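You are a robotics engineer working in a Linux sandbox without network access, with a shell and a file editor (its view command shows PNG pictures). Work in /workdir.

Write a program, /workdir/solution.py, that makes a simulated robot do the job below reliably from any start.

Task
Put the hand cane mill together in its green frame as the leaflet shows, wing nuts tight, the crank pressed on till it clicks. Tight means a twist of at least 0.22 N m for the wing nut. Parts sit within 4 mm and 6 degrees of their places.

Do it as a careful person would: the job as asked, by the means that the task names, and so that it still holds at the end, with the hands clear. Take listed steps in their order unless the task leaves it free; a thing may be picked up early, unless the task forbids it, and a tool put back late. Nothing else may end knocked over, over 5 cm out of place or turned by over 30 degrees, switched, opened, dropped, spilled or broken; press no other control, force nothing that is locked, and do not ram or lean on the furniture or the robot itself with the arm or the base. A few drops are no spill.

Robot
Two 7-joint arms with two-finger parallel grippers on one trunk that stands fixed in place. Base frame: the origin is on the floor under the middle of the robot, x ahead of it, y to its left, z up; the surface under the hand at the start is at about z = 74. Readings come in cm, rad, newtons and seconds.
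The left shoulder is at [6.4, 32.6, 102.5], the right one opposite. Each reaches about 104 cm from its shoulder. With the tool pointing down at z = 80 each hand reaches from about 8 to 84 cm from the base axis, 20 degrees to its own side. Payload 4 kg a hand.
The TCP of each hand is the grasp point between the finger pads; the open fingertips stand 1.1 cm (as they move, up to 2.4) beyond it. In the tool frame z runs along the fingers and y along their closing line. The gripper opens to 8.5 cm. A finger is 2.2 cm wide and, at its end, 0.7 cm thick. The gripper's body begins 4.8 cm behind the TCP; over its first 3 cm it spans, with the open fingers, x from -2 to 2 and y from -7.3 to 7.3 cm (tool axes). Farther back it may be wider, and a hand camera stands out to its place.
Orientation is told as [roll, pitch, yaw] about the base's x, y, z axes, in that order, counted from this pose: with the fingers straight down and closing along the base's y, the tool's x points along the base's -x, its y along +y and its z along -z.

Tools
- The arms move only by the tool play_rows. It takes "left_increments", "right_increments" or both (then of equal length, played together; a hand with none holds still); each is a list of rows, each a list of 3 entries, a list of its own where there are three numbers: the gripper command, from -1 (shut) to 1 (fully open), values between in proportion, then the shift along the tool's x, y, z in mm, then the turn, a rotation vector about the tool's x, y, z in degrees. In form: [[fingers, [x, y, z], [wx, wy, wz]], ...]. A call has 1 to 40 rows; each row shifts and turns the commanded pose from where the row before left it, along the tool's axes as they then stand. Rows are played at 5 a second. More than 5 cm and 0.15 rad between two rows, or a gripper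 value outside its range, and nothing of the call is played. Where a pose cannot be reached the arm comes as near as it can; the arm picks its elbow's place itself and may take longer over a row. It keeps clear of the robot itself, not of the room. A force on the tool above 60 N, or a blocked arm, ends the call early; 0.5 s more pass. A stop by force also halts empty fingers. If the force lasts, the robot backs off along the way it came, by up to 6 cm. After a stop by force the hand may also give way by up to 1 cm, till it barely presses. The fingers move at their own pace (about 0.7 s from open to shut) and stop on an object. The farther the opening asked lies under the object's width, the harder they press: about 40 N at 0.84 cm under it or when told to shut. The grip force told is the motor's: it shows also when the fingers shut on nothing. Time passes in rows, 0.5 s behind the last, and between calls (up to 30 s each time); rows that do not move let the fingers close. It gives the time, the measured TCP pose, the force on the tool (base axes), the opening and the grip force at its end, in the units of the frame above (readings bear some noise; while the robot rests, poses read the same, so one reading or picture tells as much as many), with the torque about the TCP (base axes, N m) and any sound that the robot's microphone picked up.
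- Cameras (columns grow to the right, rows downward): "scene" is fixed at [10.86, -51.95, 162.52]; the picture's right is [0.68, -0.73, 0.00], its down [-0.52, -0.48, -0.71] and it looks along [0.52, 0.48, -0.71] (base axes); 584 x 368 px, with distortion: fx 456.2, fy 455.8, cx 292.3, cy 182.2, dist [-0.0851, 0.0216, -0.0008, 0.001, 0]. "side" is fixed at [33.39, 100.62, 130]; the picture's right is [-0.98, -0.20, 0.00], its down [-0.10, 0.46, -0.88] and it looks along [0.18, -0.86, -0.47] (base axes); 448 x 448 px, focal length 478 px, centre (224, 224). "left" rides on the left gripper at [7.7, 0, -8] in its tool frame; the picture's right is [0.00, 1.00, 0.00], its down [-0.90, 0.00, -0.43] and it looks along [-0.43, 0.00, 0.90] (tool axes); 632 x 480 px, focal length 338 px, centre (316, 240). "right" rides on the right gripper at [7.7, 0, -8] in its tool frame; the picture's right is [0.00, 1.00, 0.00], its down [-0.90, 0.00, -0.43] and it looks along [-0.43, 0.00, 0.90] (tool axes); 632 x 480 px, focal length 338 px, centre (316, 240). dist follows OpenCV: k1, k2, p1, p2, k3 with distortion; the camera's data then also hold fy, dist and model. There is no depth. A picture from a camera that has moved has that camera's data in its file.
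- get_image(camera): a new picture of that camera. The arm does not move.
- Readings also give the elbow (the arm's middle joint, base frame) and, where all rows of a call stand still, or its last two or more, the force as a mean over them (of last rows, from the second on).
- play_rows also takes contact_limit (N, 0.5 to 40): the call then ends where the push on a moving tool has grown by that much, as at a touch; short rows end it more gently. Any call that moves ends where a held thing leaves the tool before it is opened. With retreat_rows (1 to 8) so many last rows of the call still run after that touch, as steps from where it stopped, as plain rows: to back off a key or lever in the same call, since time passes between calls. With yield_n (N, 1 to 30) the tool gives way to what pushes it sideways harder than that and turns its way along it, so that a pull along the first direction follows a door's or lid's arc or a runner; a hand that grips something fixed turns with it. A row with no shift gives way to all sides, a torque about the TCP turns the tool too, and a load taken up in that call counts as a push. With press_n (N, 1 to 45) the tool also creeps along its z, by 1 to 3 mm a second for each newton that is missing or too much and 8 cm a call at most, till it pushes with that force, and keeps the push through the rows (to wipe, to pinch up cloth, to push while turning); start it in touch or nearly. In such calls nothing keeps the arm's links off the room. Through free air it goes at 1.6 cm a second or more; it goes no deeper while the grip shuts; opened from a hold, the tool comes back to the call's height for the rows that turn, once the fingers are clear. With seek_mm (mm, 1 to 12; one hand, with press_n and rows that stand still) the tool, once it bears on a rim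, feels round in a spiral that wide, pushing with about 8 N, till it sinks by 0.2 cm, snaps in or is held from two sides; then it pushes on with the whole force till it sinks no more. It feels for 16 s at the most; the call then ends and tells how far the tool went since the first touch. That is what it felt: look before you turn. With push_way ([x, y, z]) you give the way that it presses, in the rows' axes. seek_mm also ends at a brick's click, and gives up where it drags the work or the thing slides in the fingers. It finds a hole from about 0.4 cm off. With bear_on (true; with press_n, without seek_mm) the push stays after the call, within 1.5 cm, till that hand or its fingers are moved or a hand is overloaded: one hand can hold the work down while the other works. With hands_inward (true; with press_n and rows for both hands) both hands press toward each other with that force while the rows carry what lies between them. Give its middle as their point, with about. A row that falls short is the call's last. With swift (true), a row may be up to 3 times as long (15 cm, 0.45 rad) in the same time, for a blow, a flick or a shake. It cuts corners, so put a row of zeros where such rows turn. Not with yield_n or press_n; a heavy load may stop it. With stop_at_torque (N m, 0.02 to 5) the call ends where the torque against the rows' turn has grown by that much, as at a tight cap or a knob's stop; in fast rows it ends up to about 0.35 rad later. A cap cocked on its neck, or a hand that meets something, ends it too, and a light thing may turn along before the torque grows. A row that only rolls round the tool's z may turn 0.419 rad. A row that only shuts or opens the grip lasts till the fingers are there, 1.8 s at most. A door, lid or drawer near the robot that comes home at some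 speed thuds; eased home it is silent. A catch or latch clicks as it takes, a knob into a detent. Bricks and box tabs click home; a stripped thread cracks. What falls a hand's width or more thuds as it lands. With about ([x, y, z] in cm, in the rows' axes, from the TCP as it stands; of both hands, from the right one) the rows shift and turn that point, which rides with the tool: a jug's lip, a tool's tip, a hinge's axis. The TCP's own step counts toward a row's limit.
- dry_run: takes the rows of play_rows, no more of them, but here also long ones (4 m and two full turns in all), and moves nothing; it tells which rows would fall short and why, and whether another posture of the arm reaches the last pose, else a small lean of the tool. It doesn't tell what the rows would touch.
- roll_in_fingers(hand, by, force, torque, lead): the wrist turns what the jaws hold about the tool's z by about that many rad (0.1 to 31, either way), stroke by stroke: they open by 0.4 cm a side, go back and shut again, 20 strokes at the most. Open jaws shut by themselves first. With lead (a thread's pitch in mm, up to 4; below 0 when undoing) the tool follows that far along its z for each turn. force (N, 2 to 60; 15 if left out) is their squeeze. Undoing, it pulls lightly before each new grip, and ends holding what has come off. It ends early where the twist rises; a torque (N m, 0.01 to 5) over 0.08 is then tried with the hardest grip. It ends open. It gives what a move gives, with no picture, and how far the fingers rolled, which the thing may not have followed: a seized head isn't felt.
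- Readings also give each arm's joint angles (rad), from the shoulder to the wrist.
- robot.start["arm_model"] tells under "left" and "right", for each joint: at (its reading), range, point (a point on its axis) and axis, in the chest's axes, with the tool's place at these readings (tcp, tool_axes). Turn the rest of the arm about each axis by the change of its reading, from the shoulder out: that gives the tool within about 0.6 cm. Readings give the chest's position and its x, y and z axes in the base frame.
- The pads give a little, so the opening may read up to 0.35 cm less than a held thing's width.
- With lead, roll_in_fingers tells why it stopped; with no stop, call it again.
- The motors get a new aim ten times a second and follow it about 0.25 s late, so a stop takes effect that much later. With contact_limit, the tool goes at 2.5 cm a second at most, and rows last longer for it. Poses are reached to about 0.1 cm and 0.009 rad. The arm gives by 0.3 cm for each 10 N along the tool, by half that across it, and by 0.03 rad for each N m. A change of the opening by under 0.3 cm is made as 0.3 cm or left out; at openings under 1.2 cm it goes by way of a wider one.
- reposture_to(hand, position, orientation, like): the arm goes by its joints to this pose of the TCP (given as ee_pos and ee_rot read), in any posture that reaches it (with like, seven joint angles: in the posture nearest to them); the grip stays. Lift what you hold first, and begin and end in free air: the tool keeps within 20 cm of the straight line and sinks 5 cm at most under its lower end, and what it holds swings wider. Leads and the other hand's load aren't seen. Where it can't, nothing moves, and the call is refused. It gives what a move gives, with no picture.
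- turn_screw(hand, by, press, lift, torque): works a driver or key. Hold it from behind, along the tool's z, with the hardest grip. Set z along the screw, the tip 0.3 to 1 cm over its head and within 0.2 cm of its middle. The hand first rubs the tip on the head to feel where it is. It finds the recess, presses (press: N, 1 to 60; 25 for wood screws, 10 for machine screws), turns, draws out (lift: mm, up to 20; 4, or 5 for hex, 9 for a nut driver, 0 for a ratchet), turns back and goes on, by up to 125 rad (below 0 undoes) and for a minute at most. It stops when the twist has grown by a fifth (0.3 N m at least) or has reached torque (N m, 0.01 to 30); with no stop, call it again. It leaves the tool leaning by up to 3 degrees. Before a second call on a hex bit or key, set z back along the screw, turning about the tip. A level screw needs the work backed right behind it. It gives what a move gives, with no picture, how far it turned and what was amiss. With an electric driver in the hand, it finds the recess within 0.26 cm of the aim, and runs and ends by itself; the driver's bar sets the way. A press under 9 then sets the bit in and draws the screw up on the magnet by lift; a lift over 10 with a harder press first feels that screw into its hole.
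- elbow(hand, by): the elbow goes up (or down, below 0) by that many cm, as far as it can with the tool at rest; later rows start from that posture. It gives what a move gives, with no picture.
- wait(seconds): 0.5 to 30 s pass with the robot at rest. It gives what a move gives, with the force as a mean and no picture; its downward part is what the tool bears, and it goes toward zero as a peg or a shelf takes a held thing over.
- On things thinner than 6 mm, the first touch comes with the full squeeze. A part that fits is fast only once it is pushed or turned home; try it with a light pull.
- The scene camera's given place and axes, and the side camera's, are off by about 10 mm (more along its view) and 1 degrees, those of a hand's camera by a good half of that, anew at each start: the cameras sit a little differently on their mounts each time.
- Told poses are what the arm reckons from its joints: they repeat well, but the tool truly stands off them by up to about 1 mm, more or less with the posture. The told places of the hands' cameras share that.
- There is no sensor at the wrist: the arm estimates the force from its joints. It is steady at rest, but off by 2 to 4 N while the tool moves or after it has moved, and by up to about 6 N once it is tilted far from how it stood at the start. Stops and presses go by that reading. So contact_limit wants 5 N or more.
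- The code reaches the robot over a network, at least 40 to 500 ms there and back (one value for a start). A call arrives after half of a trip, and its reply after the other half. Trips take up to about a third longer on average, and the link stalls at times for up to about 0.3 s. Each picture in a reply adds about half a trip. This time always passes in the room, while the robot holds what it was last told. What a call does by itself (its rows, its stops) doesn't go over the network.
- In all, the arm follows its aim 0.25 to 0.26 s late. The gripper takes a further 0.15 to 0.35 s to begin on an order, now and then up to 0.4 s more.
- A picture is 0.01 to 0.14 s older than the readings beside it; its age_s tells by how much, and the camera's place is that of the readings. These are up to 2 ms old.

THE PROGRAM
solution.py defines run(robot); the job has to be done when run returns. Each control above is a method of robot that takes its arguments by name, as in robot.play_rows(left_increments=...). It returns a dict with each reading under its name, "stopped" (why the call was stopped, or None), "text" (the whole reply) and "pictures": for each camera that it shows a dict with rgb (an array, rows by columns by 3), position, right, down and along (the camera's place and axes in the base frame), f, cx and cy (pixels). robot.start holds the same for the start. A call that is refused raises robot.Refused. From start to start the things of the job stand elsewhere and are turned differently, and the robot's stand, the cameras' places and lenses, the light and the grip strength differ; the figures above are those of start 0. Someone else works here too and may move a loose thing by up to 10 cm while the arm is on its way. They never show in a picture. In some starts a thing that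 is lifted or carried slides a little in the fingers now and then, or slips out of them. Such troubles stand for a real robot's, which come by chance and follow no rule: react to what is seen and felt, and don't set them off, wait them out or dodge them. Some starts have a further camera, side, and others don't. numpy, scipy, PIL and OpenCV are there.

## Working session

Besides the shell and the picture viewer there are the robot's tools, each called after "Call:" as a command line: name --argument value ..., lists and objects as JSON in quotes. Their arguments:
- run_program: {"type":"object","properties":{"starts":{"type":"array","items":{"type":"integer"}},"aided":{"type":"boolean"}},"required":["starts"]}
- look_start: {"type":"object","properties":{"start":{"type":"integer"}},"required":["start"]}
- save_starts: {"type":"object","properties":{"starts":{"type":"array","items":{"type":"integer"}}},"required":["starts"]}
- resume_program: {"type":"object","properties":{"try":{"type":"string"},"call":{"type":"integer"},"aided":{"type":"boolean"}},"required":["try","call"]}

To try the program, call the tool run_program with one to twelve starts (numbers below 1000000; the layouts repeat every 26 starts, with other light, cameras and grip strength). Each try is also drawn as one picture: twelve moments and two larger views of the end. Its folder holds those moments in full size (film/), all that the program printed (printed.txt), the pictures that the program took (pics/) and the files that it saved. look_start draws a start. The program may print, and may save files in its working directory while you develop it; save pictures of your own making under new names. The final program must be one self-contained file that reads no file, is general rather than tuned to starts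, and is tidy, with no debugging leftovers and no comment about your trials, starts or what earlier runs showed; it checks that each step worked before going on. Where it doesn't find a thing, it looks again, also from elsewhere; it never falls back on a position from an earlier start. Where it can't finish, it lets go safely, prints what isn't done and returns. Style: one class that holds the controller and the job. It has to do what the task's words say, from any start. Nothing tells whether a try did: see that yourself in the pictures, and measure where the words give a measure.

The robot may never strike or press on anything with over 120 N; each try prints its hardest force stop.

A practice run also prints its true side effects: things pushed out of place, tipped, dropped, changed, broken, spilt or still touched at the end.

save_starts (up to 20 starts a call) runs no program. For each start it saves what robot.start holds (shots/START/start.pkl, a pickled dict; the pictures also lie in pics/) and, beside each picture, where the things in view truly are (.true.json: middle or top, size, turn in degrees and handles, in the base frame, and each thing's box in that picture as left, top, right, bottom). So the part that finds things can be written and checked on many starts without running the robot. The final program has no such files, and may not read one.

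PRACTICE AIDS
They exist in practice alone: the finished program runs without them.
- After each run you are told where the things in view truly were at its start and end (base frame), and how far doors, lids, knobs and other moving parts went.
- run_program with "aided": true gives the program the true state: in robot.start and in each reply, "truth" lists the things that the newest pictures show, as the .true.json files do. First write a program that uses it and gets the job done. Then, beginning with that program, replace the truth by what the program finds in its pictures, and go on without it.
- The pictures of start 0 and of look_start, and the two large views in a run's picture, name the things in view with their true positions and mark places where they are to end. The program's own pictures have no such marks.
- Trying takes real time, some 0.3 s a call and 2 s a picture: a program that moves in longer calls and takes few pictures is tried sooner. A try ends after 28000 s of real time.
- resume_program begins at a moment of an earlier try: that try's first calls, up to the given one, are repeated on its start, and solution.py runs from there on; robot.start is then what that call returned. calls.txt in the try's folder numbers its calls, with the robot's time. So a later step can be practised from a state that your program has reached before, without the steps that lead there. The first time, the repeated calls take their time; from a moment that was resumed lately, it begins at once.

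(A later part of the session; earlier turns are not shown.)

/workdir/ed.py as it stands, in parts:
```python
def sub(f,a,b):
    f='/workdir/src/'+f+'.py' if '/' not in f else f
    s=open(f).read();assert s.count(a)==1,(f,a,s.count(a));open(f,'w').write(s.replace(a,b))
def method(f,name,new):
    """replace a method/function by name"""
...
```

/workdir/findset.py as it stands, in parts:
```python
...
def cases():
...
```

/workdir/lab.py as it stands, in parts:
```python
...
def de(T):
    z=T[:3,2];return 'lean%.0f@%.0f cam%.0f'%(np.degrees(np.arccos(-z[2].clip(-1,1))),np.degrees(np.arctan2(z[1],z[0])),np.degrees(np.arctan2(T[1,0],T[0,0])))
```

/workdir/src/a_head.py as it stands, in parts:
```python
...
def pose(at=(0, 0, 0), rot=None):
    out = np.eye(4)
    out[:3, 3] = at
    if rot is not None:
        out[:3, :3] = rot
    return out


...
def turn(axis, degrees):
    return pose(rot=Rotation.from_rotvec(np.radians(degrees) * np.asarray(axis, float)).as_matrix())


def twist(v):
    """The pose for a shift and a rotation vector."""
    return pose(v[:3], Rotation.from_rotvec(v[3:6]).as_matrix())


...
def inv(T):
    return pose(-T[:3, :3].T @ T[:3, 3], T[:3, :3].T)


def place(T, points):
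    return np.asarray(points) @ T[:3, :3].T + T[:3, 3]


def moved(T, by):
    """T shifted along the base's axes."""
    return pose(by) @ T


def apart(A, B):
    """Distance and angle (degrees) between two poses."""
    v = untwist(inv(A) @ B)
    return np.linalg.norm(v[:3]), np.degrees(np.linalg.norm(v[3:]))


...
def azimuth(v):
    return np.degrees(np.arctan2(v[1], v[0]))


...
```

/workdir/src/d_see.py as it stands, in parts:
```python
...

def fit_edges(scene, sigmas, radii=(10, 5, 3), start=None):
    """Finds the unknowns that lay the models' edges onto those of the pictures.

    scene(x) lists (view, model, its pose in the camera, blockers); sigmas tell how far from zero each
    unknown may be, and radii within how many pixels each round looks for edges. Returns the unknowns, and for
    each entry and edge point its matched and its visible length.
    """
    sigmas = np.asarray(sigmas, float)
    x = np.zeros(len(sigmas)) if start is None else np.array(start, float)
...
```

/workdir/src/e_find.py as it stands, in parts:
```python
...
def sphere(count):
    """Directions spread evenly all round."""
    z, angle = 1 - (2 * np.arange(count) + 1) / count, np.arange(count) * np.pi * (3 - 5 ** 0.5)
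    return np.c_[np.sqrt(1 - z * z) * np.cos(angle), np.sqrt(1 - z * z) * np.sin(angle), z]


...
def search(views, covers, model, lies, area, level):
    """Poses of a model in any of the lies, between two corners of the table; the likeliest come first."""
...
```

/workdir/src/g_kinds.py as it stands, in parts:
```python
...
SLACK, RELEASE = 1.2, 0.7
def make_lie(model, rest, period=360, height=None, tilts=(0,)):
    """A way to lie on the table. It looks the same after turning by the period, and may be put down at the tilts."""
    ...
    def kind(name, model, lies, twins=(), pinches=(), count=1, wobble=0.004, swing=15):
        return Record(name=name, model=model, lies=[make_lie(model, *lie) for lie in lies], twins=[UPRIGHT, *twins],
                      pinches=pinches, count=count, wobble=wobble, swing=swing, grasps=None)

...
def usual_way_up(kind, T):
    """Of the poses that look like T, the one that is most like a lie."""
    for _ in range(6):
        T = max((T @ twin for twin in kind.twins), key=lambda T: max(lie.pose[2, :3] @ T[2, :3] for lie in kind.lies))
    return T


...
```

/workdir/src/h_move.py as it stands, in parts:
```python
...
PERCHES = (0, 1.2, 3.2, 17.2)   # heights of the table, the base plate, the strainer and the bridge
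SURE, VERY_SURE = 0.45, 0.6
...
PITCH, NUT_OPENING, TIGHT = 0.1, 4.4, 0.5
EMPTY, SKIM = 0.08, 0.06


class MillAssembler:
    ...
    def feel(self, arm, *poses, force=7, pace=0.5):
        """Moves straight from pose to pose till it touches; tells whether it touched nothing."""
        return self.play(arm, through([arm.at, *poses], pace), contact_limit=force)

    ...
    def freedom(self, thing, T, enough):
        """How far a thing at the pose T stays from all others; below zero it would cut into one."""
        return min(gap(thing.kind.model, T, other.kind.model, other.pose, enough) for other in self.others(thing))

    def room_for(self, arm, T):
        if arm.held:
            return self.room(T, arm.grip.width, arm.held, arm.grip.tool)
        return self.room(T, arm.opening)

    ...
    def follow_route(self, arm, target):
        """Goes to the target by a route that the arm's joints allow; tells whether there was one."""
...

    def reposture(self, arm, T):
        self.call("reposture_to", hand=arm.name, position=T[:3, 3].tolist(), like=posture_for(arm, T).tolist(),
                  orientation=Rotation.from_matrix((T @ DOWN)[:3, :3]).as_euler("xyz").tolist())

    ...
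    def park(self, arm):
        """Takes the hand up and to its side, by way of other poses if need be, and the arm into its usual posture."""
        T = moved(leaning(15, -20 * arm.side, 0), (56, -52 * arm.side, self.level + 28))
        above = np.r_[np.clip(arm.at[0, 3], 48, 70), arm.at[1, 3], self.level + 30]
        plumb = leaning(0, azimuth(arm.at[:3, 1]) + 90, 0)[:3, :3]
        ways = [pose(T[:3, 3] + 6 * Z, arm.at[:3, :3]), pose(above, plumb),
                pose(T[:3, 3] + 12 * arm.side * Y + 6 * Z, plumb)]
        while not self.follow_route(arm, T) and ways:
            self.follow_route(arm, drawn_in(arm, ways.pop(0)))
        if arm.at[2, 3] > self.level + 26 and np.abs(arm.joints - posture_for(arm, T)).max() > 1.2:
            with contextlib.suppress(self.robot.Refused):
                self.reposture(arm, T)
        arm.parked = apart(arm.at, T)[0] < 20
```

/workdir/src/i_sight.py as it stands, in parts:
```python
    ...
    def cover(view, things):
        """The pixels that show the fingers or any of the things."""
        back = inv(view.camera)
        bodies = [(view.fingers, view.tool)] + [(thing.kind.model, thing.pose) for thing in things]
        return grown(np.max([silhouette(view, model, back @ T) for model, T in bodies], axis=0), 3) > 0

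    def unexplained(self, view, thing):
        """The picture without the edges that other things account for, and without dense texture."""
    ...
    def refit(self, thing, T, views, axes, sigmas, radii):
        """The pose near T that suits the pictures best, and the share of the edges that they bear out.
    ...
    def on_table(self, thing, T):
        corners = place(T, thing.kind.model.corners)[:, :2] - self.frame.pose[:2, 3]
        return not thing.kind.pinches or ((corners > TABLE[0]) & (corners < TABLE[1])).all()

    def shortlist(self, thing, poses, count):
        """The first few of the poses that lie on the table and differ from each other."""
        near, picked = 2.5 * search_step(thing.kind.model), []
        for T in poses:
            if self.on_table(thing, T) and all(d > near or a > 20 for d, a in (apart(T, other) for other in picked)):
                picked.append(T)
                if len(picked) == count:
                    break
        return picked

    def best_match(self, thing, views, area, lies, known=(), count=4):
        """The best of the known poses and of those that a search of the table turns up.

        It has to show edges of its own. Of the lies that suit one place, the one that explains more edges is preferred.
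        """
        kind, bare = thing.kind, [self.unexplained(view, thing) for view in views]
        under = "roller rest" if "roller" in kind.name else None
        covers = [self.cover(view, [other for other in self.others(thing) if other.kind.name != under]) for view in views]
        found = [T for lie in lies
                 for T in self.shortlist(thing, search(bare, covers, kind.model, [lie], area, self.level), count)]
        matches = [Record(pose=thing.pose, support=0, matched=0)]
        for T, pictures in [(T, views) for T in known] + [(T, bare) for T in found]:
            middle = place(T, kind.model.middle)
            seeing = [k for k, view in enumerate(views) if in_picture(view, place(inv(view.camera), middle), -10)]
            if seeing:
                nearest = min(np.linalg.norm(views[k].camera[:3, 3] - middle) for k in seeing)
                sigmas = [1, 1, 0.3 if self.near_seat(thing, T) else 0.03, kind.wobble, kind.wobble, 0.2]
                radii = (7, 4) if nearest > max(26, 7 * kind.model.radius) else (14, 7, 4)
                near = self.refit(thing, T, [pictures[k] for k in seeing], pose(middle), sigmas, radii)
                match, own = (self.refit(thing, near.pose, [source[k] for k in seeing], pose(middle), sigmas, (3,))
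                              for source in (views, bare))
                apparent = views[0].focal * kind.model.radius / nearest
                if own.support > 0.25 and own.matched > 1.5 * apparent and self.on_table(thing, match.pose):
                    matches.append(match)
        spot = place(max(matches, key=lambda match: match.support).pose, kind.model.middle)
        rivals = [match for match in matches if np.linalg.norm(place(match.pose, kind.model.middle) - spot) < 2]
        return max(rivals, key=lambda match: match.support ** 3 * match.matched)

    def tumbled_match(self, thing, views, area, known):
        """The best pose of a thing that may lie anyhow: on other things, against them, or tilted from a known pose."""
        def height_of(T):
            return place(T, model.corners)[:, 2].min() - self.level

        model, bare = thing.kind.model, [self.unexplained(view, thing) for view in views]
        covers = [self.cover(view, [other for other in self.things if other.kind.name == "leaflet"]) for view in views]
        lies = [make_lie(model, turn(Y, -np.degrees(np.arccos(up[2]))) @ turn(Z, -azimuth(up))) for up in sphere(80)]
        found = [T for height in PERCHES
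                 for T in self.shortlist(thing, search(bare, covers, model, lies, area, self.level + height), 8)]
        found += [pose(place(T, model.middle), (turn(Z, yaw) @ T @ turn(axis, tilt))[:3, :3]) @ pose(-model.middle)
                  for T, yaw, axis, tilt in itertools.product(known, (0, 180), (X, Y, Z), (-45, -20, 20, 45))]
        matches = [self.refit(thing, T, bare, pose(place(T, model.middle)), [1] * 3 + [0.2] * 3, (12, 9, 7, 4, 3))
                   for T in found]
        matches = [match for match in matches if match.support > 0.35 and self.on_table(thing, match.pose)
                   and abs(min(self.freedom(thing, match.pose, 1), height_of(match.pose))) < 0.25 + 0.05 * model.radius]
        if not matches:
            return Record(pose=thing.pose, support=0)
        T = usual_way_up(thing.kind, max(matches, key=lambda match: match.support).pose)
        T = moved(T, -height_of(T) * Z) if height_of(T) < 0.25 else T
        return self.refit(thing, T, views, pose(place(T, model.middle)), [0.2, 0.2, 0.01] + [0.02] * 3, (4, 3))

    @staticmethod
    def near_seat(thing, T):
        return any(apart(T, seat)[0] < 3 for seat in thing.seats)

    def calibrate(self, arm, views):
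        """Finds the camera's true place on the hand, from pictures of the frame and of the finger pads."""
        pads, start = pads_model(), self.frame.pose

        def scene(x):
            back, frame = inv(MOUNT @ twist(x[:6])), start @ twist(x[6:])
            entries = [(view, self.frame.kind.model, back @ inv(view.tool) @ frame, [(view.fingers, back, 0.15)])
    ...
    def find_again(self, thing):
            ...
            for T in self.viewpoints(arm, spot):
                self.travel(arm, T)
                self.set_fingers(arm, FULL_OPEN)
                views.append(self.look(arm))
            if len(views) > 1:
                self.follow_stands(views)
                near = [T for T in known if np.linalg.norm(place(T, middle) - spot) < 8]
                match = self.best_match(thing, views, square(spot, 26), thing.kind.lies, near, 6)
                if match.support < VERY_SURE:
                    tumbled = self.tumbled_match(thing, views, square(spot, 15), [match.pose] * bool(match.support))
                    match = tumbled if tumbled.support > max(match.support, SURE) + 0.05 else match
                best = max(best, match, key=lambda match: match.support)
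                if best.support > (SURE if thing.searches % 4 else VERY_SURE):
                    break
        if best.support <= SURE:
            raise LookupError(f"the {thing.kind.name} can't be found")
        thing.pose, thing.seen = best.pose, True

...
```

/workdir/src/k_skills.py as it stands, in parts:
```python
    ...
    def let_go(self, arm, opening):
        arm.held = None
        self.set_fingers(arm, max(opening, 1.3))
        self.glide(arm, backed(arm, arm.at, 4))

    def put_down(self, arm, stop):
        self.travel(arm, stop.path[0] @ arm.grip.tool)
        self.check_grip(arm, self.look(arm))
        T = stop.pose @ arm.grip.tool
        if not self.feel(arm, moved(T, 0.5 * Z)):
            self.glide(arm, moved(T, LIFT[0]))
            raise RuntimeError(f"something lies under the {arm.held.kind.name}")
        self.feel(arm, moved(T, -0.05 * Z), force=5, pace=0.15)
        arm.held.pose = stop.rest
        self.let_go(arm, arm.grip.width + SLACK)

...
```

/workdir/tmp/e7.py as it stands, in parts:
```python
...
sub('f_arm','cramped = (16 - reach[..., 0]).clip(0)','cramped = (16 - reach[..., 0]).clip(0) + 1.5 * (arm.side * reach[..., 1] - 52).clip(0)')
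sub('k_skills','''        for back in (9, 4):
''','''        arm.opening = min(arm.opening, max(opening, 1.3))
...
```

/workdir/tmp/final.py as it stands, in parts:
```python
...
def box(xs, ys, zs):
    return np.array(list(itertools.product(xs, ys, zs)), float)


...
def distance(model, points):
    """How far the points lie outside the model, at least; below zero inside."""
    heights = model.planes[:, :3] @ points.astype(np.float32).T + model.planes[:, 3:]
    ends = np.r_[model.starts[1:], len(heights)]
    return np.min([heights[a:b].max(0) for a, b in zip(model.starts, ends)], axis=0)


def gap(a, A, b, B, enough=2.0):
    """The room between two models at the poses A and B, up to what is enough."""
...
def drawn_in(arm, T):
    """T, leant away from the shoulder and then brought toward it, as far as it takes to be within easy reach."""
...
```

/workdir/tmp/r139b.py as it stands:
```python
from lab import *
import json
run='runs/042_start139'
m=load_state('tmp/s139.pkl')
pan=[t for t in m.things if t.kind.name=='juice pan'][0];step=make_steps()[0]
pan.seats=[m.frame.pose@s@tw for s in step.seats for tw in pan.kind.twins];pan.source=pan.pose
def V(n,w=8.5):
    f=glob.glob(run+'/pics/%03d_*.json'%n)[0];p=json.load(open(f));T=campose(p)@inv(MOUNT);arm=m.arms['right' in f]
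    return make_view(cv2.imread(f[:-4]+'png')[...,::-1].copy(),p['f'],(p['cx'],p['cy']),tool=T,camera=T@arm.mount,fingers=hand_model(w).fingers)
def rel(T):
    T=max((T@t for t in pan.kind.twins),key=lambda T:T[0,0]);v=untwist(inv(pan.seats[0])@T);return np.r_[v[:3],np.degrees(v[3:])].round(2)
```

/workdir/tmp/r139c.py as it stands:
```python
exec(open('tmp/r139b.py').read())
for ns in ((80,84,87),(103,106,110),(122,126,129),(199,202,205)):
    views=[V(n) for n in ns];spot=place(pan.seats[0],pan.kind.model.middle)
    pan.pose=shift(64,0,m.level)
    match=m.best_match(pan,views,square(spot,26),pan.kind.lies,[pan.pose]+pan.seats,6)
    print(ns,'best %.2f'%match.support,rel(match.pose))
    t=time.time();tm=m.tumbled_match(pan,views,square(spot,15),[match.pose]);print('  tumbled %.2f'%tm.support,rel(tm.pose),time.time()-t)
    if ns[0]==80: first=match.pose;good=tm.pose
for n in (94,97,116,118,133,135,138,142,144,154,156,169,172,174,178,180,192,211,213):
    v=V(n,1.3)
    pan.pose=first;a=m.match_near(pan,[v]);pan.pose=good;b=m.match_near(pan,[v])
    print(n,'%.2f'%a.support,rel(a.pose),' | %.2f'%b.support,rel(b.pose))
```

```bash
cd /workdir && cat ed.py && cat > tmp/e1.py <<'E'
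from ed import *
sub('i_sight','''    def shortlist(self, thing, poses, count):''','''    def sunk(self, thing, T):
        """Whether a part at the pose T would cut into the frame."""
        probes = place(inv(self.frame.pose) @ T, thing.kind.model.probes)
        return bool(thing.kind.pinches) and distance(self.frame.kind.model, probes).min() < -0.28

    def shortlist(self, thing, poses, count):''')
sub('i_sight','''                    matches.append(match)
''','''                    match.support *= 0.7 if self.sunk(thing, match.pose) else 1
                    matches.append(match)
''')
sub('i_sight','''                  for T, yaw, axis, tilt in itertools.product(known, (0, 180), (X, Y, Z), (-45, -20, 20, 45))]
''','''                  for T, yaw, axis, tilt in itertools.product(known, (0, 180), (X, Y, Z), (-45, -20, 20, 45))]
        found += [moved(T, up * Z) for T in known for up in (0.8, 1.6, 2.4, 3.2)]
''')
E
python tmp/e1.py; export OMP_NUM_THREADS=1; time python -c "exec(open('tmp/r139c.py').read())"
```

```text
def sub(f,a,b):
    f='/workdir/src/'+f+'.py' if '/' not in f else f
    s=open(f).read();assert s.count(a)==1,(f,a,s.count(a));open(f,'w').write(s.replace(a,b))
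def method(f,name,new):
    """replace a method/function by name"""
    import re
    f='/workdir/src/'+f+'.py' if '/' not in f else f
    s=open(f).read();m=re.search(r'^( *)def '+name+r'\(',s,re.M);assert m,name
    ind=m.group(1);rest=s[m.end():];e=re.search(r'\n+(?= {0,%d}[^ \n])'%len(ind),rest)
    end=m.end()+(e.start() if e else len(rest.rstrip('\n')))
    open(f,'w').write(s[:m.start()]+new.strip('\n')+s[end:])
(80, 84, 87) best 0.61 [ 0.66 -0.68  0.85 -0.31 -0.04  0.56]
  tumbled 0.83 [ 1.7  -0.69  0.83 -1.11  0.44  0.68] 37.00593972206116
(103, 106, 110) best 0.61 [ 0.46 -0.69  0.9  -0.18  0.1   0.58]
  tumbled 0.80 [   1.78   -0.75    3.59 -178.95   -1.64   -1.62] 36.66670107841492
(122, 126, 129) best 0.60 [ 0.49 -0.56  0.9   0.16 -0.13  0.9 ]
  tumbled 0.82 [  1.68  -0.56   3.74 178.6    1.87   2.22] 35.59453749656677
(199, 202, 205) best 0.58 [ 0.04 -0.72  0.81 -0.25  0.72  0.07]
  tumbled 0.82 [ 1.94 -0.76  0.87 -1.42  0.68  0.14] 37.5558123588562
94 0.57 [ 0.07 -0.42  1.14 -0.09 -0.15  1.37]  | 0.85 [ 1.61 -0.61  0.81 -0.78 -0.    0.62]
97 0.57 [ 0.01 -0.41  1.03 -0.31 -0.12  1.1 ]  | 0.77 [ 1.56 -0.36  1.01 -1.05  0.31  0.86]
116 0.57 [ 0.25  0.38  2.43 -0.37 -0.17  2.3 ]  | 0.79 [ 1.58 -0.57  0.84 -0.72  0.15  0.84]
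118 0.56 [ 0.23 -0.04  1.48 -0.29 -0.11  2.88]  | 0.80 [ 1.58 -0.52  0.83 -1.08  0.09  0.78]
133 0.64 [-0.22  1.    0.38  0.02  0.11 -0.33]  | 0.80 [ 1.65 -0.64  0.8  -0.7   0.04  0.62]
135 0.53 [ 0.26 -0.05  1.52 -0.32 -0.13  2.76]  | 0.77 [ 1.55 -0.47  0.94 -1.19  0.21  0.95]
138 0.80 [ 1.59 -0.6   0.82 -0.3  -0.05  0.99]  | 0.79 [ 1.59 -0.6   0.81 -0.79  0.14  1.11]
142 0.77 [ 1.58 -0.67  0.84 -0.51  0.08  0.9 ]  | 0.76 [ 1.55 -0.71  0.92 -1.18  0.37  0.87]
144 0.66 [ 1.23 -0.71  0.88 -0.24 -0.17  0.14]  | 0.73 [ 1.63 -0.64  0.82 -1.05  0.38  0.78]
154 0.59 [-0.26 -0.47  1.09 -0.33 -0.1   0.78]  | 0.80 [ 1.86 -0.61  0.83 -0.88  0.1   0.91]
156 0.49 [ 0.4  -0.06  1.5  -0.32 -0.14  3.71]  | 0.76 [ 1.86 -0.57  0.92 -1.14  0.31  1.63]
169 0.52 [ 0.62 -0.69  0.38 -0.11 -0.01  0.46]  | 0.81 [ 1.94 -0.88  0.97 -1.32  0.39  1.25]
172 0.64 [-0.19 -0.81  0.81 -0.21 -0.04  0.38]  | 0.85 [ 1.92 -0.75  0.86 -0.69  0.01  0.89]
174 0.56 [-0.14  0.94  0.06 -0.   -0.    0.3 ]  | 0.78 [ 1.94 -0.72  0.89 -1.04  0.03  0.98]
178 0.66 [-0.31  0.68 -0.09 -0.01  0.01  0.26]  | 0.76 [ 2.06 -0.64  0.97 -0.99  0.37  0.77]
180 0.54 [ 0.37 -0.18  1.51 -0.31 -0.1   4.13]  | 0.76 [ 1.93 -0.71  0.88 -1.16  0.27  0.9 ]
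192 0.68 [-0.24 -0.72  0.69 -0.23 -0.01  0.42]  | 0.77 [ 1.98 -0.74  0.75 -1.17  0.42  0.51]
211 0.85 [ 1.91 -0.66  0.8   0.47 -0.05  0.88]  | 0.82 [ 1.9  -0.7   0.77 -0.32  0.51  1.02]
213 0.58 [ 0.74 -0.85  0.6  -0.13 -0.09  0.9 ]  | 0.79 [ 1.89 -0.82  0.72 -1.16  0.09  1.55]
real	2m54.692s
user	2m49.281s
sys	0m0.187s
```

```bash
cd /workdir && cat > tmp/e2.py <<'E'
from ed import *
method('i_sight','tumbled_match','''
    def tumbled_match(self, thing, views, area, known):
        """The best pose of a thing that may lie anyhow: on other things, against them, or askew from a known pose."""
        def height_of(T):
            return place(T, model.corners)[:, 2].min() - self.level

        def turned(T, axis, angle):
            return T @ pose(model.middle) @ turn(axis, angle) @ pose(-model.middle)

        def best_of(poses):
            matches = [self.refit(thing, T, bare, pose(place(T, model.middle)), [1] * 3 + [0.2] * 3, (12, 9, 7, 4, 3))
                       for T in poses]
            matches = [match for match in matches if match.support > 0.35 and self.on_table(thing, match.pose)
                       and abs(min(self.freedom(thing, match.pose, 1), height_of(match.pose))) < 0.25 + 0.05 * model.radius]
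            return [match.pose for match in sorted(matches, key=lambda match: -match.support)[:1]]

        model, bare = thing.kind.model, [self.unexplained(view, thing) for view in views]
        covers = [self.cover(view, [other for other in self.things if other.kind.name == "leaflet"]) for view in views]
        lies = [make_lie(model, turn(Y, -np.degrees(np.arccos(up[2]))) @ turn(Z, -azimuth(up))) for up in sphere(80)]
        found = [T for height in PERCHES
                 for T in self.shortlist(thing, search(bare, covers, model, lies, area, self.level + height), 8)]
        found += [turned(pose(place(T, model.middle), (turn(Z, yaw) @ T)[:3, :3]) @ pose(-model.middle), axis, tilt)
                  for T, yaw, axis, tilt in itertools.product(known, (0, 180), (X, Y, Z), (-45, -20, 20, 45))]
        found += [moved(T, by) for T in known for by in box((-1, 1), (-1, 1), (0, 1.2, 2.4))]
        best = best_of(found)
        best = best_of(best + [turned(T, axis, 180) for T in best for axis in (X, Y, Z)])
        if not best:
            return Record(pose=thing.pose, support=0)
        T = usual_way_up(thing.kind, best[0])
        T = moved(T, -height_of(T) * Z) if height_of(T) < 0.25 else T
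        return self.refit(thing, T, views, pose(place(T, model.middle)), [0.2, 0.2, 0.01] + [0.02] * 3, (4, 3))
''')
sub('i_sight','''                if match.support < VERY_SURE:
''','''                in_frame = gap(thing.kind.model, match.pose, self.frame.kind.model, self.frame.pose) < 1
                if match.support < VERY_SURE + 0.2 * in_frame:
''')
E
python tmp/e2.py; export OMP_NUM_THREADS=1; sed -i 's/^for n in (94.*/for n in ():/' tmp/r139c.py; time python -c "exec(open('tmp/r139c.py').read())"
```

```text
(80, 84, 87) best 0.61 [ 0.66 -0.68  0.85 -0.31 -0.04  0.56]
  tumbled 0.82 [ 1.7  -0.69  0.82 -1.11  0.59  0.59] 36.08887815475464
(103, 106, 110) best 0.61 [ 0.46 -0.69  0.9  -0.18  0.1   0.58]
  tumbled 0.79 [   1.78   -0.73    3.59 -179.2    -1.62   -1.64] 37.23004770278931
(122, 126, 129) best 0.60 [ 0.49 -0.56  0.9   0.16 -0.13  0.9 ]
  tumbled 0.83 [  1.68  -0.57   3.74 178.72   1.91   2.45] 38.224470376968384
(199, 202, 205) best 0.58 [ 0.04 -0.72  0.81 -0.25  0.72  0.07]
  tumbled 0.82 [ 1.94 -0.76  0.86 -1.44  0.68  0.13] 39.63126730918884
real	2m46.568s
user	2m41.002s
sys	0m0.216s
```

```bash
cd /workdir && cat > tmp/r139d.py <<'E'
exec(open('tmp/r139b.py').read())
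model=pan.kind.model
for ns in ((80,84,87),(103,106,110),(122,126,129),(199,202,205)):
    views=[V(n) for n in ns];bare=[m.unexplained(v,pan) for v in views]
    T0=pan.seats[0]@twist(np.r_[1.75,-0.69,0.83,np.radians([-1.1,.5,.6])])
    for T in (T0,T0@pose(model.middle)@turn(X,180)@pose(-model.middle)):
        a=m.refit(pan,T,bare,pose(place(T,model.middle)),[1]*3+[.2]*3,(12,9,7,4,3))
        print(ns,'%.2f %.0f %.0f'%(a.support,a.matched,a.support**3*a.matched),rel(a.pose),m.freedom(pan,a.pose,1))
E
export OMP_NUM_THREADS=1; time python -c "exec(open('tmp/r139d.py').read())"
```

```text
(80, 84, 87) 0.64 1815 486 [ 1.74 -0.8   0.83 -0.76 -0.39  1.03] -0.06997060775756836
(80, 84, 87) 0.63 723 180 [   1.78   -0.79    3.62 -179.63   -1.12   -1.88] -0.12804555892944336
(103, 106, 110) 0.64 1908 497 [ 1.74 -0.78  0.79 -0.83 -0.8   0.71] -0.020108699798583984
(103, 106, 110) 0.64 775 205 [   1.77   -0.78    3.59 -178.84   -1.34   -1.79] -0.09580850601196289
(122, 126, 129) 0.64 2110 545 [ 1.68 -0.7   0.76 -1.87 -0.55  1.01] 0.03191119059920311
(122, 126, 129) 0.67 1099 336 [  1.7   -0.59   3.74 178.71   2.08   1.8 ] 0.03702402114868164
(199, 202, 205) 0.65 1821 511 [ 1.93 -0.84  0.86 -1.71  0.5   0.62] -0.06999921798706055
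(199, 202, 205) 0.64 748 194 [  2.08  -0.73   3.88 178.43   0.25  -2.46] -0.014330625534057617
real	0m3.057s
user	0m2.851s
sys	0m0.125s
```

```bash
cd /workdir && cat > tmp/e3.py <<'E'
from ed import *
sub('i_sight','''        spot = place(max(matches, key=lambda match: match.support).pose, kind.model.middle)
        rivals = [match for match in matches if np.linalg.norm(place(match.pose, kind.model.middle) - spot) < 2]
        return max(rivals, key=lambda match: match.support ** 3 * match.matched)
''','''        return likeliest(kind.model, matches)
''')
sub('i_sight','''        """The best of the known poses and of those that a search of the table turns up.

        It has to show edges of its own. Of the lies that suit one place, the one that explains more edges is preferred.
        """
''','''        """The best of the known poses and of those that a search of the table turns up; it has to show edges of its own."""
''')
sub('i_sight','''            return [match.pose for match in sorted(matches, key=lambda match: -match.support)[:1]]
''','''            return [likeliest(model, matches).pose] if matches else []
''')
sub('d_see','''def fit_edges(''','''def likeliest(model, matches):
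    """The best fit; of the poses that suit one place, the one that explains more edges is preferred."""
    spot = place(max(matches, key=lambda match: match.support).pose, model.middle)
    rivals = [match for match in matches if np.linalg.norm(place(match.pose, model.middle) - spot) < 2]
    return max(rivals, key=lambda match: match.support ** 3 * match.matched)


def fit_edges(''')
E
python tmp/e3.py; export OMP_NUM_THREADS=1; (time python -c "exec(open('tmp/r139c.py').read())") > tmp/o1.txt 2>&1 &
cd /workdir; python -c "
from findset import *
c=cases();print(len(c))
for x in c:
    if x[4]<.62: print(x)
" | head -80; grep -n "tumbled" runs/0[34]*/log.txt | head -50; wait; cat tmp/o1.txt
```

```text
789
('runs/026_start3', 450, 'wing nut', 1, 0.51, False)
('runs/026_start3', 453, 'wing nut', 2, 0.55, True)
('runs/026_start3', 470, 'wing nut', 1, 0.54, False)
('runs/026_start3', 473, 'wing nut', 2, 0.57, True)
('runs/026_start7', 194, 'short block', 1, 0.61, False)
('runs/026_start7', 402, 'wing nut', 1, 0.53, False)
('runs/026_start7', 405, 'wing nut', 2, 0.55, False)
('runs/026_start7', 415, 'wing nut', 1, 0.49, False)
('runs/026_start7', 418, 'wing nut', 2, 0.56, True)
('runs/026_start7', 554, 'wing nut', 1, 0.25, False)
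('runs/026_start7', 557, 'wing nut', 2, 0.3, False)
('runs/026_start7', 560, 'wing nut', 1, 0.39, False)
('runs/026_start7', 563, 'wing nut', 2, 0.45, True)
('runs/026_start7', 582, 'wing nut', 1, 0.33, False)
('runs/026_start7', 585, 'wing nut', 2, 0.36, False)
('runs/026_start7', 588, 'wing nut', 3, 0.28, False)
('runs/026_start7', 591, 'wing nut', 1, 0.25, False)
('runs/026_start7', 594, 'wing nut', 2, 0.31, False)
('runs/026_start7', 597, 'wing nut', 1, 0.31, False)
('runs/026_start7', 600, 'wing nut', 2, 0.31, False)
('runs/026_start7', 603, 'wing nut', 1, 0.32, False)
('runs/026_start7', 606, 'wing nut', 2, 0.32, False)
('runs/026_start7', 609, 'wing nut', 3, 0.26, False)
('runs/026_start7', 612, 'wing nut', 1, 0.27, False)
('runs/026_start7', 615, 'wing nut', 2, 0.29, False)
('runs/026_start7', 618, 'wing nut', 1, 0.3, False)
('runs/026_start7', 621, 'wing nut', 2, 0.29, False)
('runs/026_start7', 624, 'wing nut', 1, 0.33, False)
('runs/026_start7', 627, 'wing nut', 2, 0.25, False)
('runs/026_start7', 633, 'wing nut', 1, 0.26, False)
('runs/026_start7', 636, 'wing nut', 2, 0.29, False)
('runs/026_start7', 639, 'wing nut', 1, 0.22, False)
('runs/026_start7', 642, 'wing nut', 2, 0.3, False)
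('runs/026_start7', 645, 'wing nut', 1, 0.3, False)
('runs/026_start7', 648, 'wing nut', 2, 0.29, False)
('runs/026_start7', 653, 'wing nut', 1, 0.34, False)
('runs/026_start7', 656, 'wing nut', 2, 0.28, False)
('runs/026_start7', 659, 'wing nut', 1, 0.31, False)
('runs/026_start7', 662, 'wing nut', 2, 0.26, False)
('runs/026_start7', 665, 'wing nut', 1, 0.16, False)
('runs/026_start7', 668, 'wing nut', 2, 0.21, False)
('runs/026_start7', 673, 'wing nut', 1, 0.37, False)
('runs/026_start7', 676, 'wing nut', 2, 0.21, False)
('runs/026_start7', 679, 'wing nut', 1, 0.22, False)
('runs/026_start7', 682, 'wing nut', 2, 0.23, False)
('runs/026_start7', 685, 'wing nut', 1, 0.32, False)
('runs/026_start7', 688, 'wing nut', 2, 0.23, False)
('runs/026_start8', 290, 'wing nut', 1, 0.6, False)
('runs/026_start8', 309, 'wing nut', 2, 0.6, False)
('runs/028_start0', 300, 'wing nut', 1, 0.58, False)
('runs/028_start0', 303, 'wing nut', 2, 0.61, True)
('runs/029_start0', 315, 'wing nut', 1, 0.56, False)
('runs/029_start0', 334, 'wing nut', 1, 0.54, False)
('runs/029_start0', 337, 'wing nut', 2, 0.61, False)
('runs/030_start0', 501, 'wing nut', 1, 0.6, False)
('runs/031_start11', 78, 'pulp strainer', 1, 0.49, False)
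('runs/031_start11', 81, 'pulp strainer', 2, 0.5, True)
('runs/031_start16', 481, 'wing nut', 1, 0.34, False)
('runs/031_start16', 484, 'wing nut', 2, 0.34, False)
('runs/031_start16', 487, 'wing nut', 3, 0.32, False)
('runs/031_start16', 490, 'wing nut', 1, 0.32, False)
('runs/031_start16', 493, 'wing nut', 2, 0.31, False)
('runs/031_start16', 496, 'wing nut', 1, 0.33, False)
('runs/031_start16', 499, 'wing nut', 2, 0.25, False)
('runs/031_start16', 502, 'wing nut', 1, 0.35, False)
('runs/031_start16', 505, 'wing nut', 2, 0.3, False)
('runs/031_start16', 508, 'wing nut', 1, 0.36, False)
('runs/031_start16', 511, 'wing nut', 2, 0.39, False)
('runs/031_start16', 514, 'wing nut', 1, 0.31, False)
('runs/031_start16', 517, 'wing nut', 2, 0.28, False)
('runs/031_start16', 523, 'wing nut', 1, 0.3, False)
('runs/031_start16', 526, 'wing nut', 2, 0.25, False)
('runs/031_start16', 529, 'wing nut', 1, 0.32, False)
('runs/031_start16', 532, 'wing nut', 2, 0.33, False)
('runs/031_start16', 535, 'wing nut', 3, 0.29, False)
('runs/031_start16', 540, 'wing nut', 1, 0.34, False)
('runs/031_start16', 543, 'wing nut', 2, 0.35, False)
('runs/031_start16', 546, 'wing nut', 3, 0.33, False)
('runs/031_start16', 551, 'wing nut', 1, 0.35, False)
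runs/032_start23/log.txt:50:59 t137  tumbled q0.61 [ 78.06 -21.12  74.93] [-0. -0.  1.] cpu25
runs/032_start23/log.txt:66:76 t194  tumbled q0.62 [ 76.75 -20.01  74.56] [-0.23  0.95 -0.19] cpu22
runs/032_start23/log.txt:130:147 t371  tumbled q0.59 [55.72 19.44 74.56] [-0.2   0.96 -0.19] cpu29
runs/032_start5/log.txt:54:63 t145  tumbled q0.60 [52.25 -0.62 74.58] [ 0.22  0.96 -0.19] cpu27
runs/034_start28/log.txt:188:177 t316  tumbled q0.31 [ 21.98 -19.1   75.98] [-0.86  0.51 -0.03] cpu44
runs/034_start28/log.txt:193:186 t359  tumbled q0.35 [57.06 -8.26 77.7 ] [-0.41  0.54 -0.73] cpu41
runs/034_start28/log.txt:199:198 t409  tumbled q0.49 [59.53 -4.24 77.87] [-0.47  0.88 -0.09] cpu37
runs/034_start28/log.txt:205:209 t455  tumbled q0.31 [ 69.35 -11.64  79.6 ] [ 0.53  0.78 -0.34] cpu38
runs/034_start28/log.txt:211:220 t503  tumbled q0.52 [61.86 -5.53 77.94] [-0.48  0.85 -0.21] cpu65
runs/034_start28/log.txt:223:232 t552  tumbled q0.29 [67.6  -3.78 78.95] [-0.1   0.99 -0.05] cpu70
runs/034_start28/log.txt:229:243 t601  tumbled q0.55 [64.03 -5.47 78.77] [0.23 0.93 0.27] cpu64
runs/034_start28/log.txt:241:255 t649  tumbled q0.48 [64.12 -4.05 76.67] [-0.97 -0.21  0.08] cpu61
runs/034_start28/log.txt:247:266 t698  tumbled q0.55 [64.03 -5.48 78.82] [0.24 0.95 0.21] cpu63
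runs/034_start28/log.txt:268:285 t763  tumbled q0.18 [67.38 -7.14 77.26] [0.3  0.91 0.28] cpu49
runs/034_start28/log.txt:278:292 t807  tumbled q0.36 [64.22 -6.69 77.8 ] [ 0.51  0.74 -0.44] cpu49
runs/034_start28/log.txt:289:302 t852  tumbled q0.34 [63.3  -3.54 78.3 ] [-0.98  0.   -0.21] cpu68
runs/034_start28/log.txt:300:312 t897  tumbled q0.38 [64.89 -6.57 77.7 ] [0.37 0.81 0.45] cpu72
runs/034_start28/log.txt:311:322 t942  tumbled q0.32 [62.28 -4.44 79.02] [-0.67  0.63 -0.4 ] cpu72
runs/034_start28/log.txt:322:332 t986  tumbled q0.36 [62.61 -4.55 77.93] [-0.46  0.83  0.32] cpu71
runs/034_start28/log.txt:333:342 t1031  tumbled q0.34 [62.36 -4.5  78.89] [-0.69  0.65 -0.33] cpu65
runs/034_start28/log.txt:344:352 t1076  tumbled q0.39 [63.97 -6.08 78.1 ] [-0.42  0.82 -0.4 ] cpu64
runs/034_start31/log.txt:153:144 t310  tumbled q0.43 [61.75 -0.11 77.27] [-0.77  0.63  0.02] cpu54
runs/034_start33/log.txt:616:615 t1049  tumbled q0.57 [ 87.4  -22.71  74.47] [-0.2   0.96 -0.2 ] cpu20
runs/034_start33/log.txt:627:625 t1086  tumbled q0.58 [ 87.4  -22.71  74.51] [-0.22  0.95 -0.23] cpu19
runs/034_start36/log.txt:42:54 t123  tumbled q0.55 [57.01 33.96 77.7 ] [-0.11  0.    0.99] cpu24
runs/034_start36/log.txt:438:405 t683  tumbled q0.58 [ 77.92 -32.35  74.41] [-0.23  0.96 -0.19] cpu19
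runs/034_start36/log.txt:449:415 t719  tumbled q0.59 [ 77.91 -32.34  74.35] [-0.22  0.95 -0.21] cpu17
runs/034_start36/log.txt:460:425 t752  tumbled q0.57 [ 77.92 -32.34  74.38] [-0.22  0.95 -0.21] cpu17
runs/034_start36/log.txt:471:435 t786  tumbled q0.56 [ 77.92 -32.34  74.39] [-0.21  0.96 -0.2 ] cpu18
runs/034_start36/log.txt:482:445 t819  tumbled q0.58 [ 77.91 -32.34  74.38] [-0.22  0.95 -0.2 ] cpu19
runs/034_start36/log.txt:493:455 t855  tumbled q0.57 [ 77.93 -32.35  74.37] [-0.21  0.96 -0.21] cpu17
runs/034_start36/log.txt:504:465 t888  tumbled q0.58 [ 77.92 -32.35  74.38] [-0.2   0.96 -0.21] cpu18
runs/034_start36/log.txt:515:475 t922  tumbled q0.55 [ 77.92 -32.34  74.37] [-0.21  0.95 -0.21] cpu18
runs/034_start36/log.txt:526:485 t956  tumbled q0.56 [ 77.92 -32.35  74.38] [-0.23  0.95 -0.19] cpu18
runs/034_start36/log.txt:537:495 t990  tumbled q0.60 [ 77.92 -32.32  74.37] [-0.22  0.96 -0.19] cpu18
runs/034_start36/log.txt:548:505 t1025  tumbled q0.57 [ 77.92 -32.34  74.36] [-0.22  0.95 -0.22] cpu19
runs/034_start36/log.txt:559:515 t1059  tumbled q0.57 [ 77.92 -32.33  74.4 ] [-0.21  0.96 -0.2 ] cpu17
runs/034_start42/log.txt:600:594 t993  tumbled q0.58 [ 61.08 -21.28  74.97] [0.01 0.01 1.  ] cpu35
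runs/034_start49/log.txt:105:110 t208  tumbled q0.80 [76.3  42.15 75.33] [-0.    0.02  1.  ] cpu15
runs/035_start28/log.txt:359:325 t540  tumbled q0.00 [ 75.75 -15.91  79.54] [0. 0. 1.] cpu19
runs/035_start28/log.txt:364:334 t576  tumbled q0.00 [ 75.75 -15.91  79.54] [0. 0. 1.] cpu12
runs/035_start28/log.txt:369:343 t603  tumbled q0.00 [ 75.75 -15.91  79.54] [0. 0. 1.] cpu12
runs/035_start28/log.txt:374:352 t631  tumbled q0.42 [82.2  -0.63 80.62] [-0.96 -0.13  0.23] cpu8
runs/035_start28/log.txt:379:361 t654  tumbled q0.00 [ 75.75 -15.91  79.54] [0. 0. 1.] cpu20
runs/035_start28/log.txt:390:370 t691  tumbled q0.51 [81.58 -1.6  77.66] [ 0.95 -0.29 -0.13] cpu11
runs/035_start28/log.txt:404:385 t730  tumbled q0.55 [81.5  -1.91 77.7 ] [ 0.46 -0.88  0.06] cpu13
runs/035_start28/log.txt:414:392 t754  tumbled q0.46 [80.83 -2.18 77.36] [-0.12 -0.99 -0.1 ] cpu12
runs/035_start28/log.txt:424:399 t778  tumbled q0.46 [81.59 -2.46 78.48] [ 0.32 -0.95 -0.02] cpu11
runs/035_start28/log.txt:434:406 t800  tumbled q0.00 [80.81 -1.87 76.07] [ 0.   -1.   -0.02] cpu12
runs/035_start28/log.txt:444:413 t824  tumbled q0.55 [81.44 -1.91 77.7 ] [ 0.46 -0.88  0.07] cpu11
(80, 84, 87) best 0.61 [ 0.66 -0.68  0.85 -0.31 -0.04  0.56]
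  tumbled 0.82 [ 1.7  -0.69  0.82 -1.11  0.59  0.59] 37.17491936683655
(103, 106, 110) best 0.61 [ 0.46 -0.69  0.9  -0.18  0.1   0.58]
  tumbled 0.82 [ 1.7  -0.7   0.79 -1.23 -0.02  0.57] 38.445197105407715
(122, 126, 129) best 0.60 [ 0.49 -0.56  0.9   0.16 -0.13  0.9 ]
  tumbled 0.83 [ 1.64 -0.6   0.75 -0.89 -0.26  0.86] 38.16211247444153
(199, 202, 205) best 0.58 [ 0.04 -0.72  0.81 -0.25  0.72  0.07]
  tumbled 0.82 [ 1.94 -0.76  0.86 -1.44  0.68  0.13] 38.7555730342865

real	2m47.383s
user	2m42.452s
sys	0m0.223s
```

```bash
cd /workdir && cat > tmp/e4.py <<'E'
from ed import *
sub('h_move','''    def reposture(self, arm, T):''','''    def winding_way(self, arm, heading):
        """A way out of a tight place that keeps to a heading and swerves to where there is most room; its least room."""
        path, rooms = [arm.at], [self.room_for(arm, arm.at)]
        while len(path) < 26 and min(rooms[-4:]) < 1.4 and rooms[-1] > -0.4:
            T = drawn_in(arm, moved(path[-1], 0.8 * heading))
            for _ in range(3):
                T = max((T @ nudge for nudge in NUDGES), key=lambda T: self.room_for(arm, T))
            path, rooms = path + [T], rooms + [self.room_for(arm, T)]
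        return min(rooms[2:], default=rooms[-1]) - 0.01 * len(path) - (rooms[-1] < 1.4), path

    def wriggle(self, arm):
        """Winds the hand out of a tight place by feel. What it holds is left there if it can't come along."""
        room, path = max((self.winding_way(arm, heading) for heading in (Z, -arm.at[:3, 2], X, -X, Y, -Y)),
                         key=lambda way: way[0])
        if (room < -0.4 or not self.feel(arm, *path, force=12)) and arm.held:
            self.leave(arm)
            raise RuntimeError("the part is hemmed in")

    def reposture(self, arm, T):''')
sub('h_move','''            self.follow_route(arm, drawn_in(arm, ways.pop(0)))
''','''            if not self.follow_route(arm, drawn_in(arm, ways.pop(0))) and len(ways) == 2:
                self.wriggle(arm)
''')
sub('h_move','''EMPTY, SKIM = 0.08, 0.06
''','''EMPTY, SKIM = 0.08, 0.06
NUDGES = [twist(v) for v in np.r_[np.zeros((1, 6)), np.eye(6), -np.eye(6)] * np.repeat((0.2, 0.03), 3)]
''')
sub('k_skills','''    def put_down(self, arm, stop):''','''    def leave(self, arm):
        """Lowers what the hand holds till it touches, and lets go of it there."""
        self.feel(arm, moved(arm.at, (self.level - arm.at[2, 3]) * Z), force=6)
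        self.aim, arm.held.seen = (arm, arm.at), False
        self.let_go(arm, arm.grip.width + SLACK)

    def put_down(self, arm, stop):''')
E
python tmp/e4.py; cat > tmp/r139e.py <<'E'
exec(open('tmp/r139b.py').read())
v=V(238,0.2);arm=m.arms[1]
T0=pan.seats[0]@twist(np.r_[1.9,-0.75,2.8,np.radians([-1.1,.5,.6])])
a=m.refit(pan,T0,[v],pose(place(T0,pan.kind.model.middle)),[1]*3+[.1]*3,(12,9,7,4,3));print(a.support,rel(a.pose))
pan.pose=a.pose;arm.at=v.tool;arm.held=pan;arm.grip=Record(tool=inv(pan.pose)@arm.at,width=.14)
print('room',m.room_for(arm,arm.at),de(arm.at))
for h in (Z,-arm.at[:3,2],X,-X,Y,-Y):
    t=time.time();r,p=m.winding_way(arm,h);print(h,'%.2f'%r,len(p),(p[-1]-p[0])[:3,3],np.round(apart(p[0],p[-1]),1),'%.1fs'%(time.time()-t),[round(m.room_for(arm,T),2) for T in p])
E
export OMP_NUM_THREADS=1; time python -c "exec(open('tmp/r139e.py').read())"
```

```text
0.26545614319505617 [ 2.06 -0.15  2.94  4.17  1.72  0.35]
room -0.014616966247558594 lean13@95 cam91
[0. 0. 1.] 0.03 26 [ 0.634  0.397 19.027] [19.  12.1] 1.3s [-0.01, 0.3, 0.29, 0.3, 0.33, 0.33, 0.32, 0.32, 0.73, 0.73, 0.73, 0.75, 0.77, 0.78, 0.78, 0.78, 0.78, 0.76, 0.77, 0.77, 0.79, 1.09, 1.14, 1.37, 1.5, 1.5]
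[ 0.022 -0.232  0.973] 0.00 26 [ 0.57  -0.286 19.355] [19.4 12.7] 1.3s [-0.01, 0.27, 0.26, 0.27, 0.29, 0.32, 0.31, 0.54, 0.59, 0.63, 0.64, 0.67, 0.73, 0.75, 0.69, 0.75, 0.75, 0.76, 0.76, 0.77, 1.05, 1.08, 1.25, 1.5, 1.5, 1.5]
[1. 0. 0.] -1.72 14 [11.118  0.406 -0.008] [11.1 20.4] 0.6s [-0.01, 0.57, 0.61, 0.45, 0.45, 0.32, 0.36, np.float64(-0.01), np.float64(-0.01), np.float64(-0.04), np.float64(-0.05), np.float64(-0.01), np.float64(-0.29), np.float64(-0.58)]
[-1. -0. -0.] -1.65 12 [-6.813  0.273 -1.098] [ 6.9 15.5] 0.5s [-0.01, 0.57, 0.58, 0.56, 0.6, 0.51, 0.45, 0.34, 0.26, 0.15, -0.23, -0.53]
[0. 1. 0.] -1.56 8 [ 0.377  3.929 -0.638] [4. 4.] 0.4s [-0.01, 0.48, 0.3, 0.09, -0.11, -0.38, -0.38, -0.48]
[-0. -1. -0.] -1.46 3 [-0.6   -1.606  0.012] [1.7 0. ] 0.1s [-0.01, -0.11, -0.43]
real	0m5.547s
user	0m5.071s
sys	0m0.160s
```

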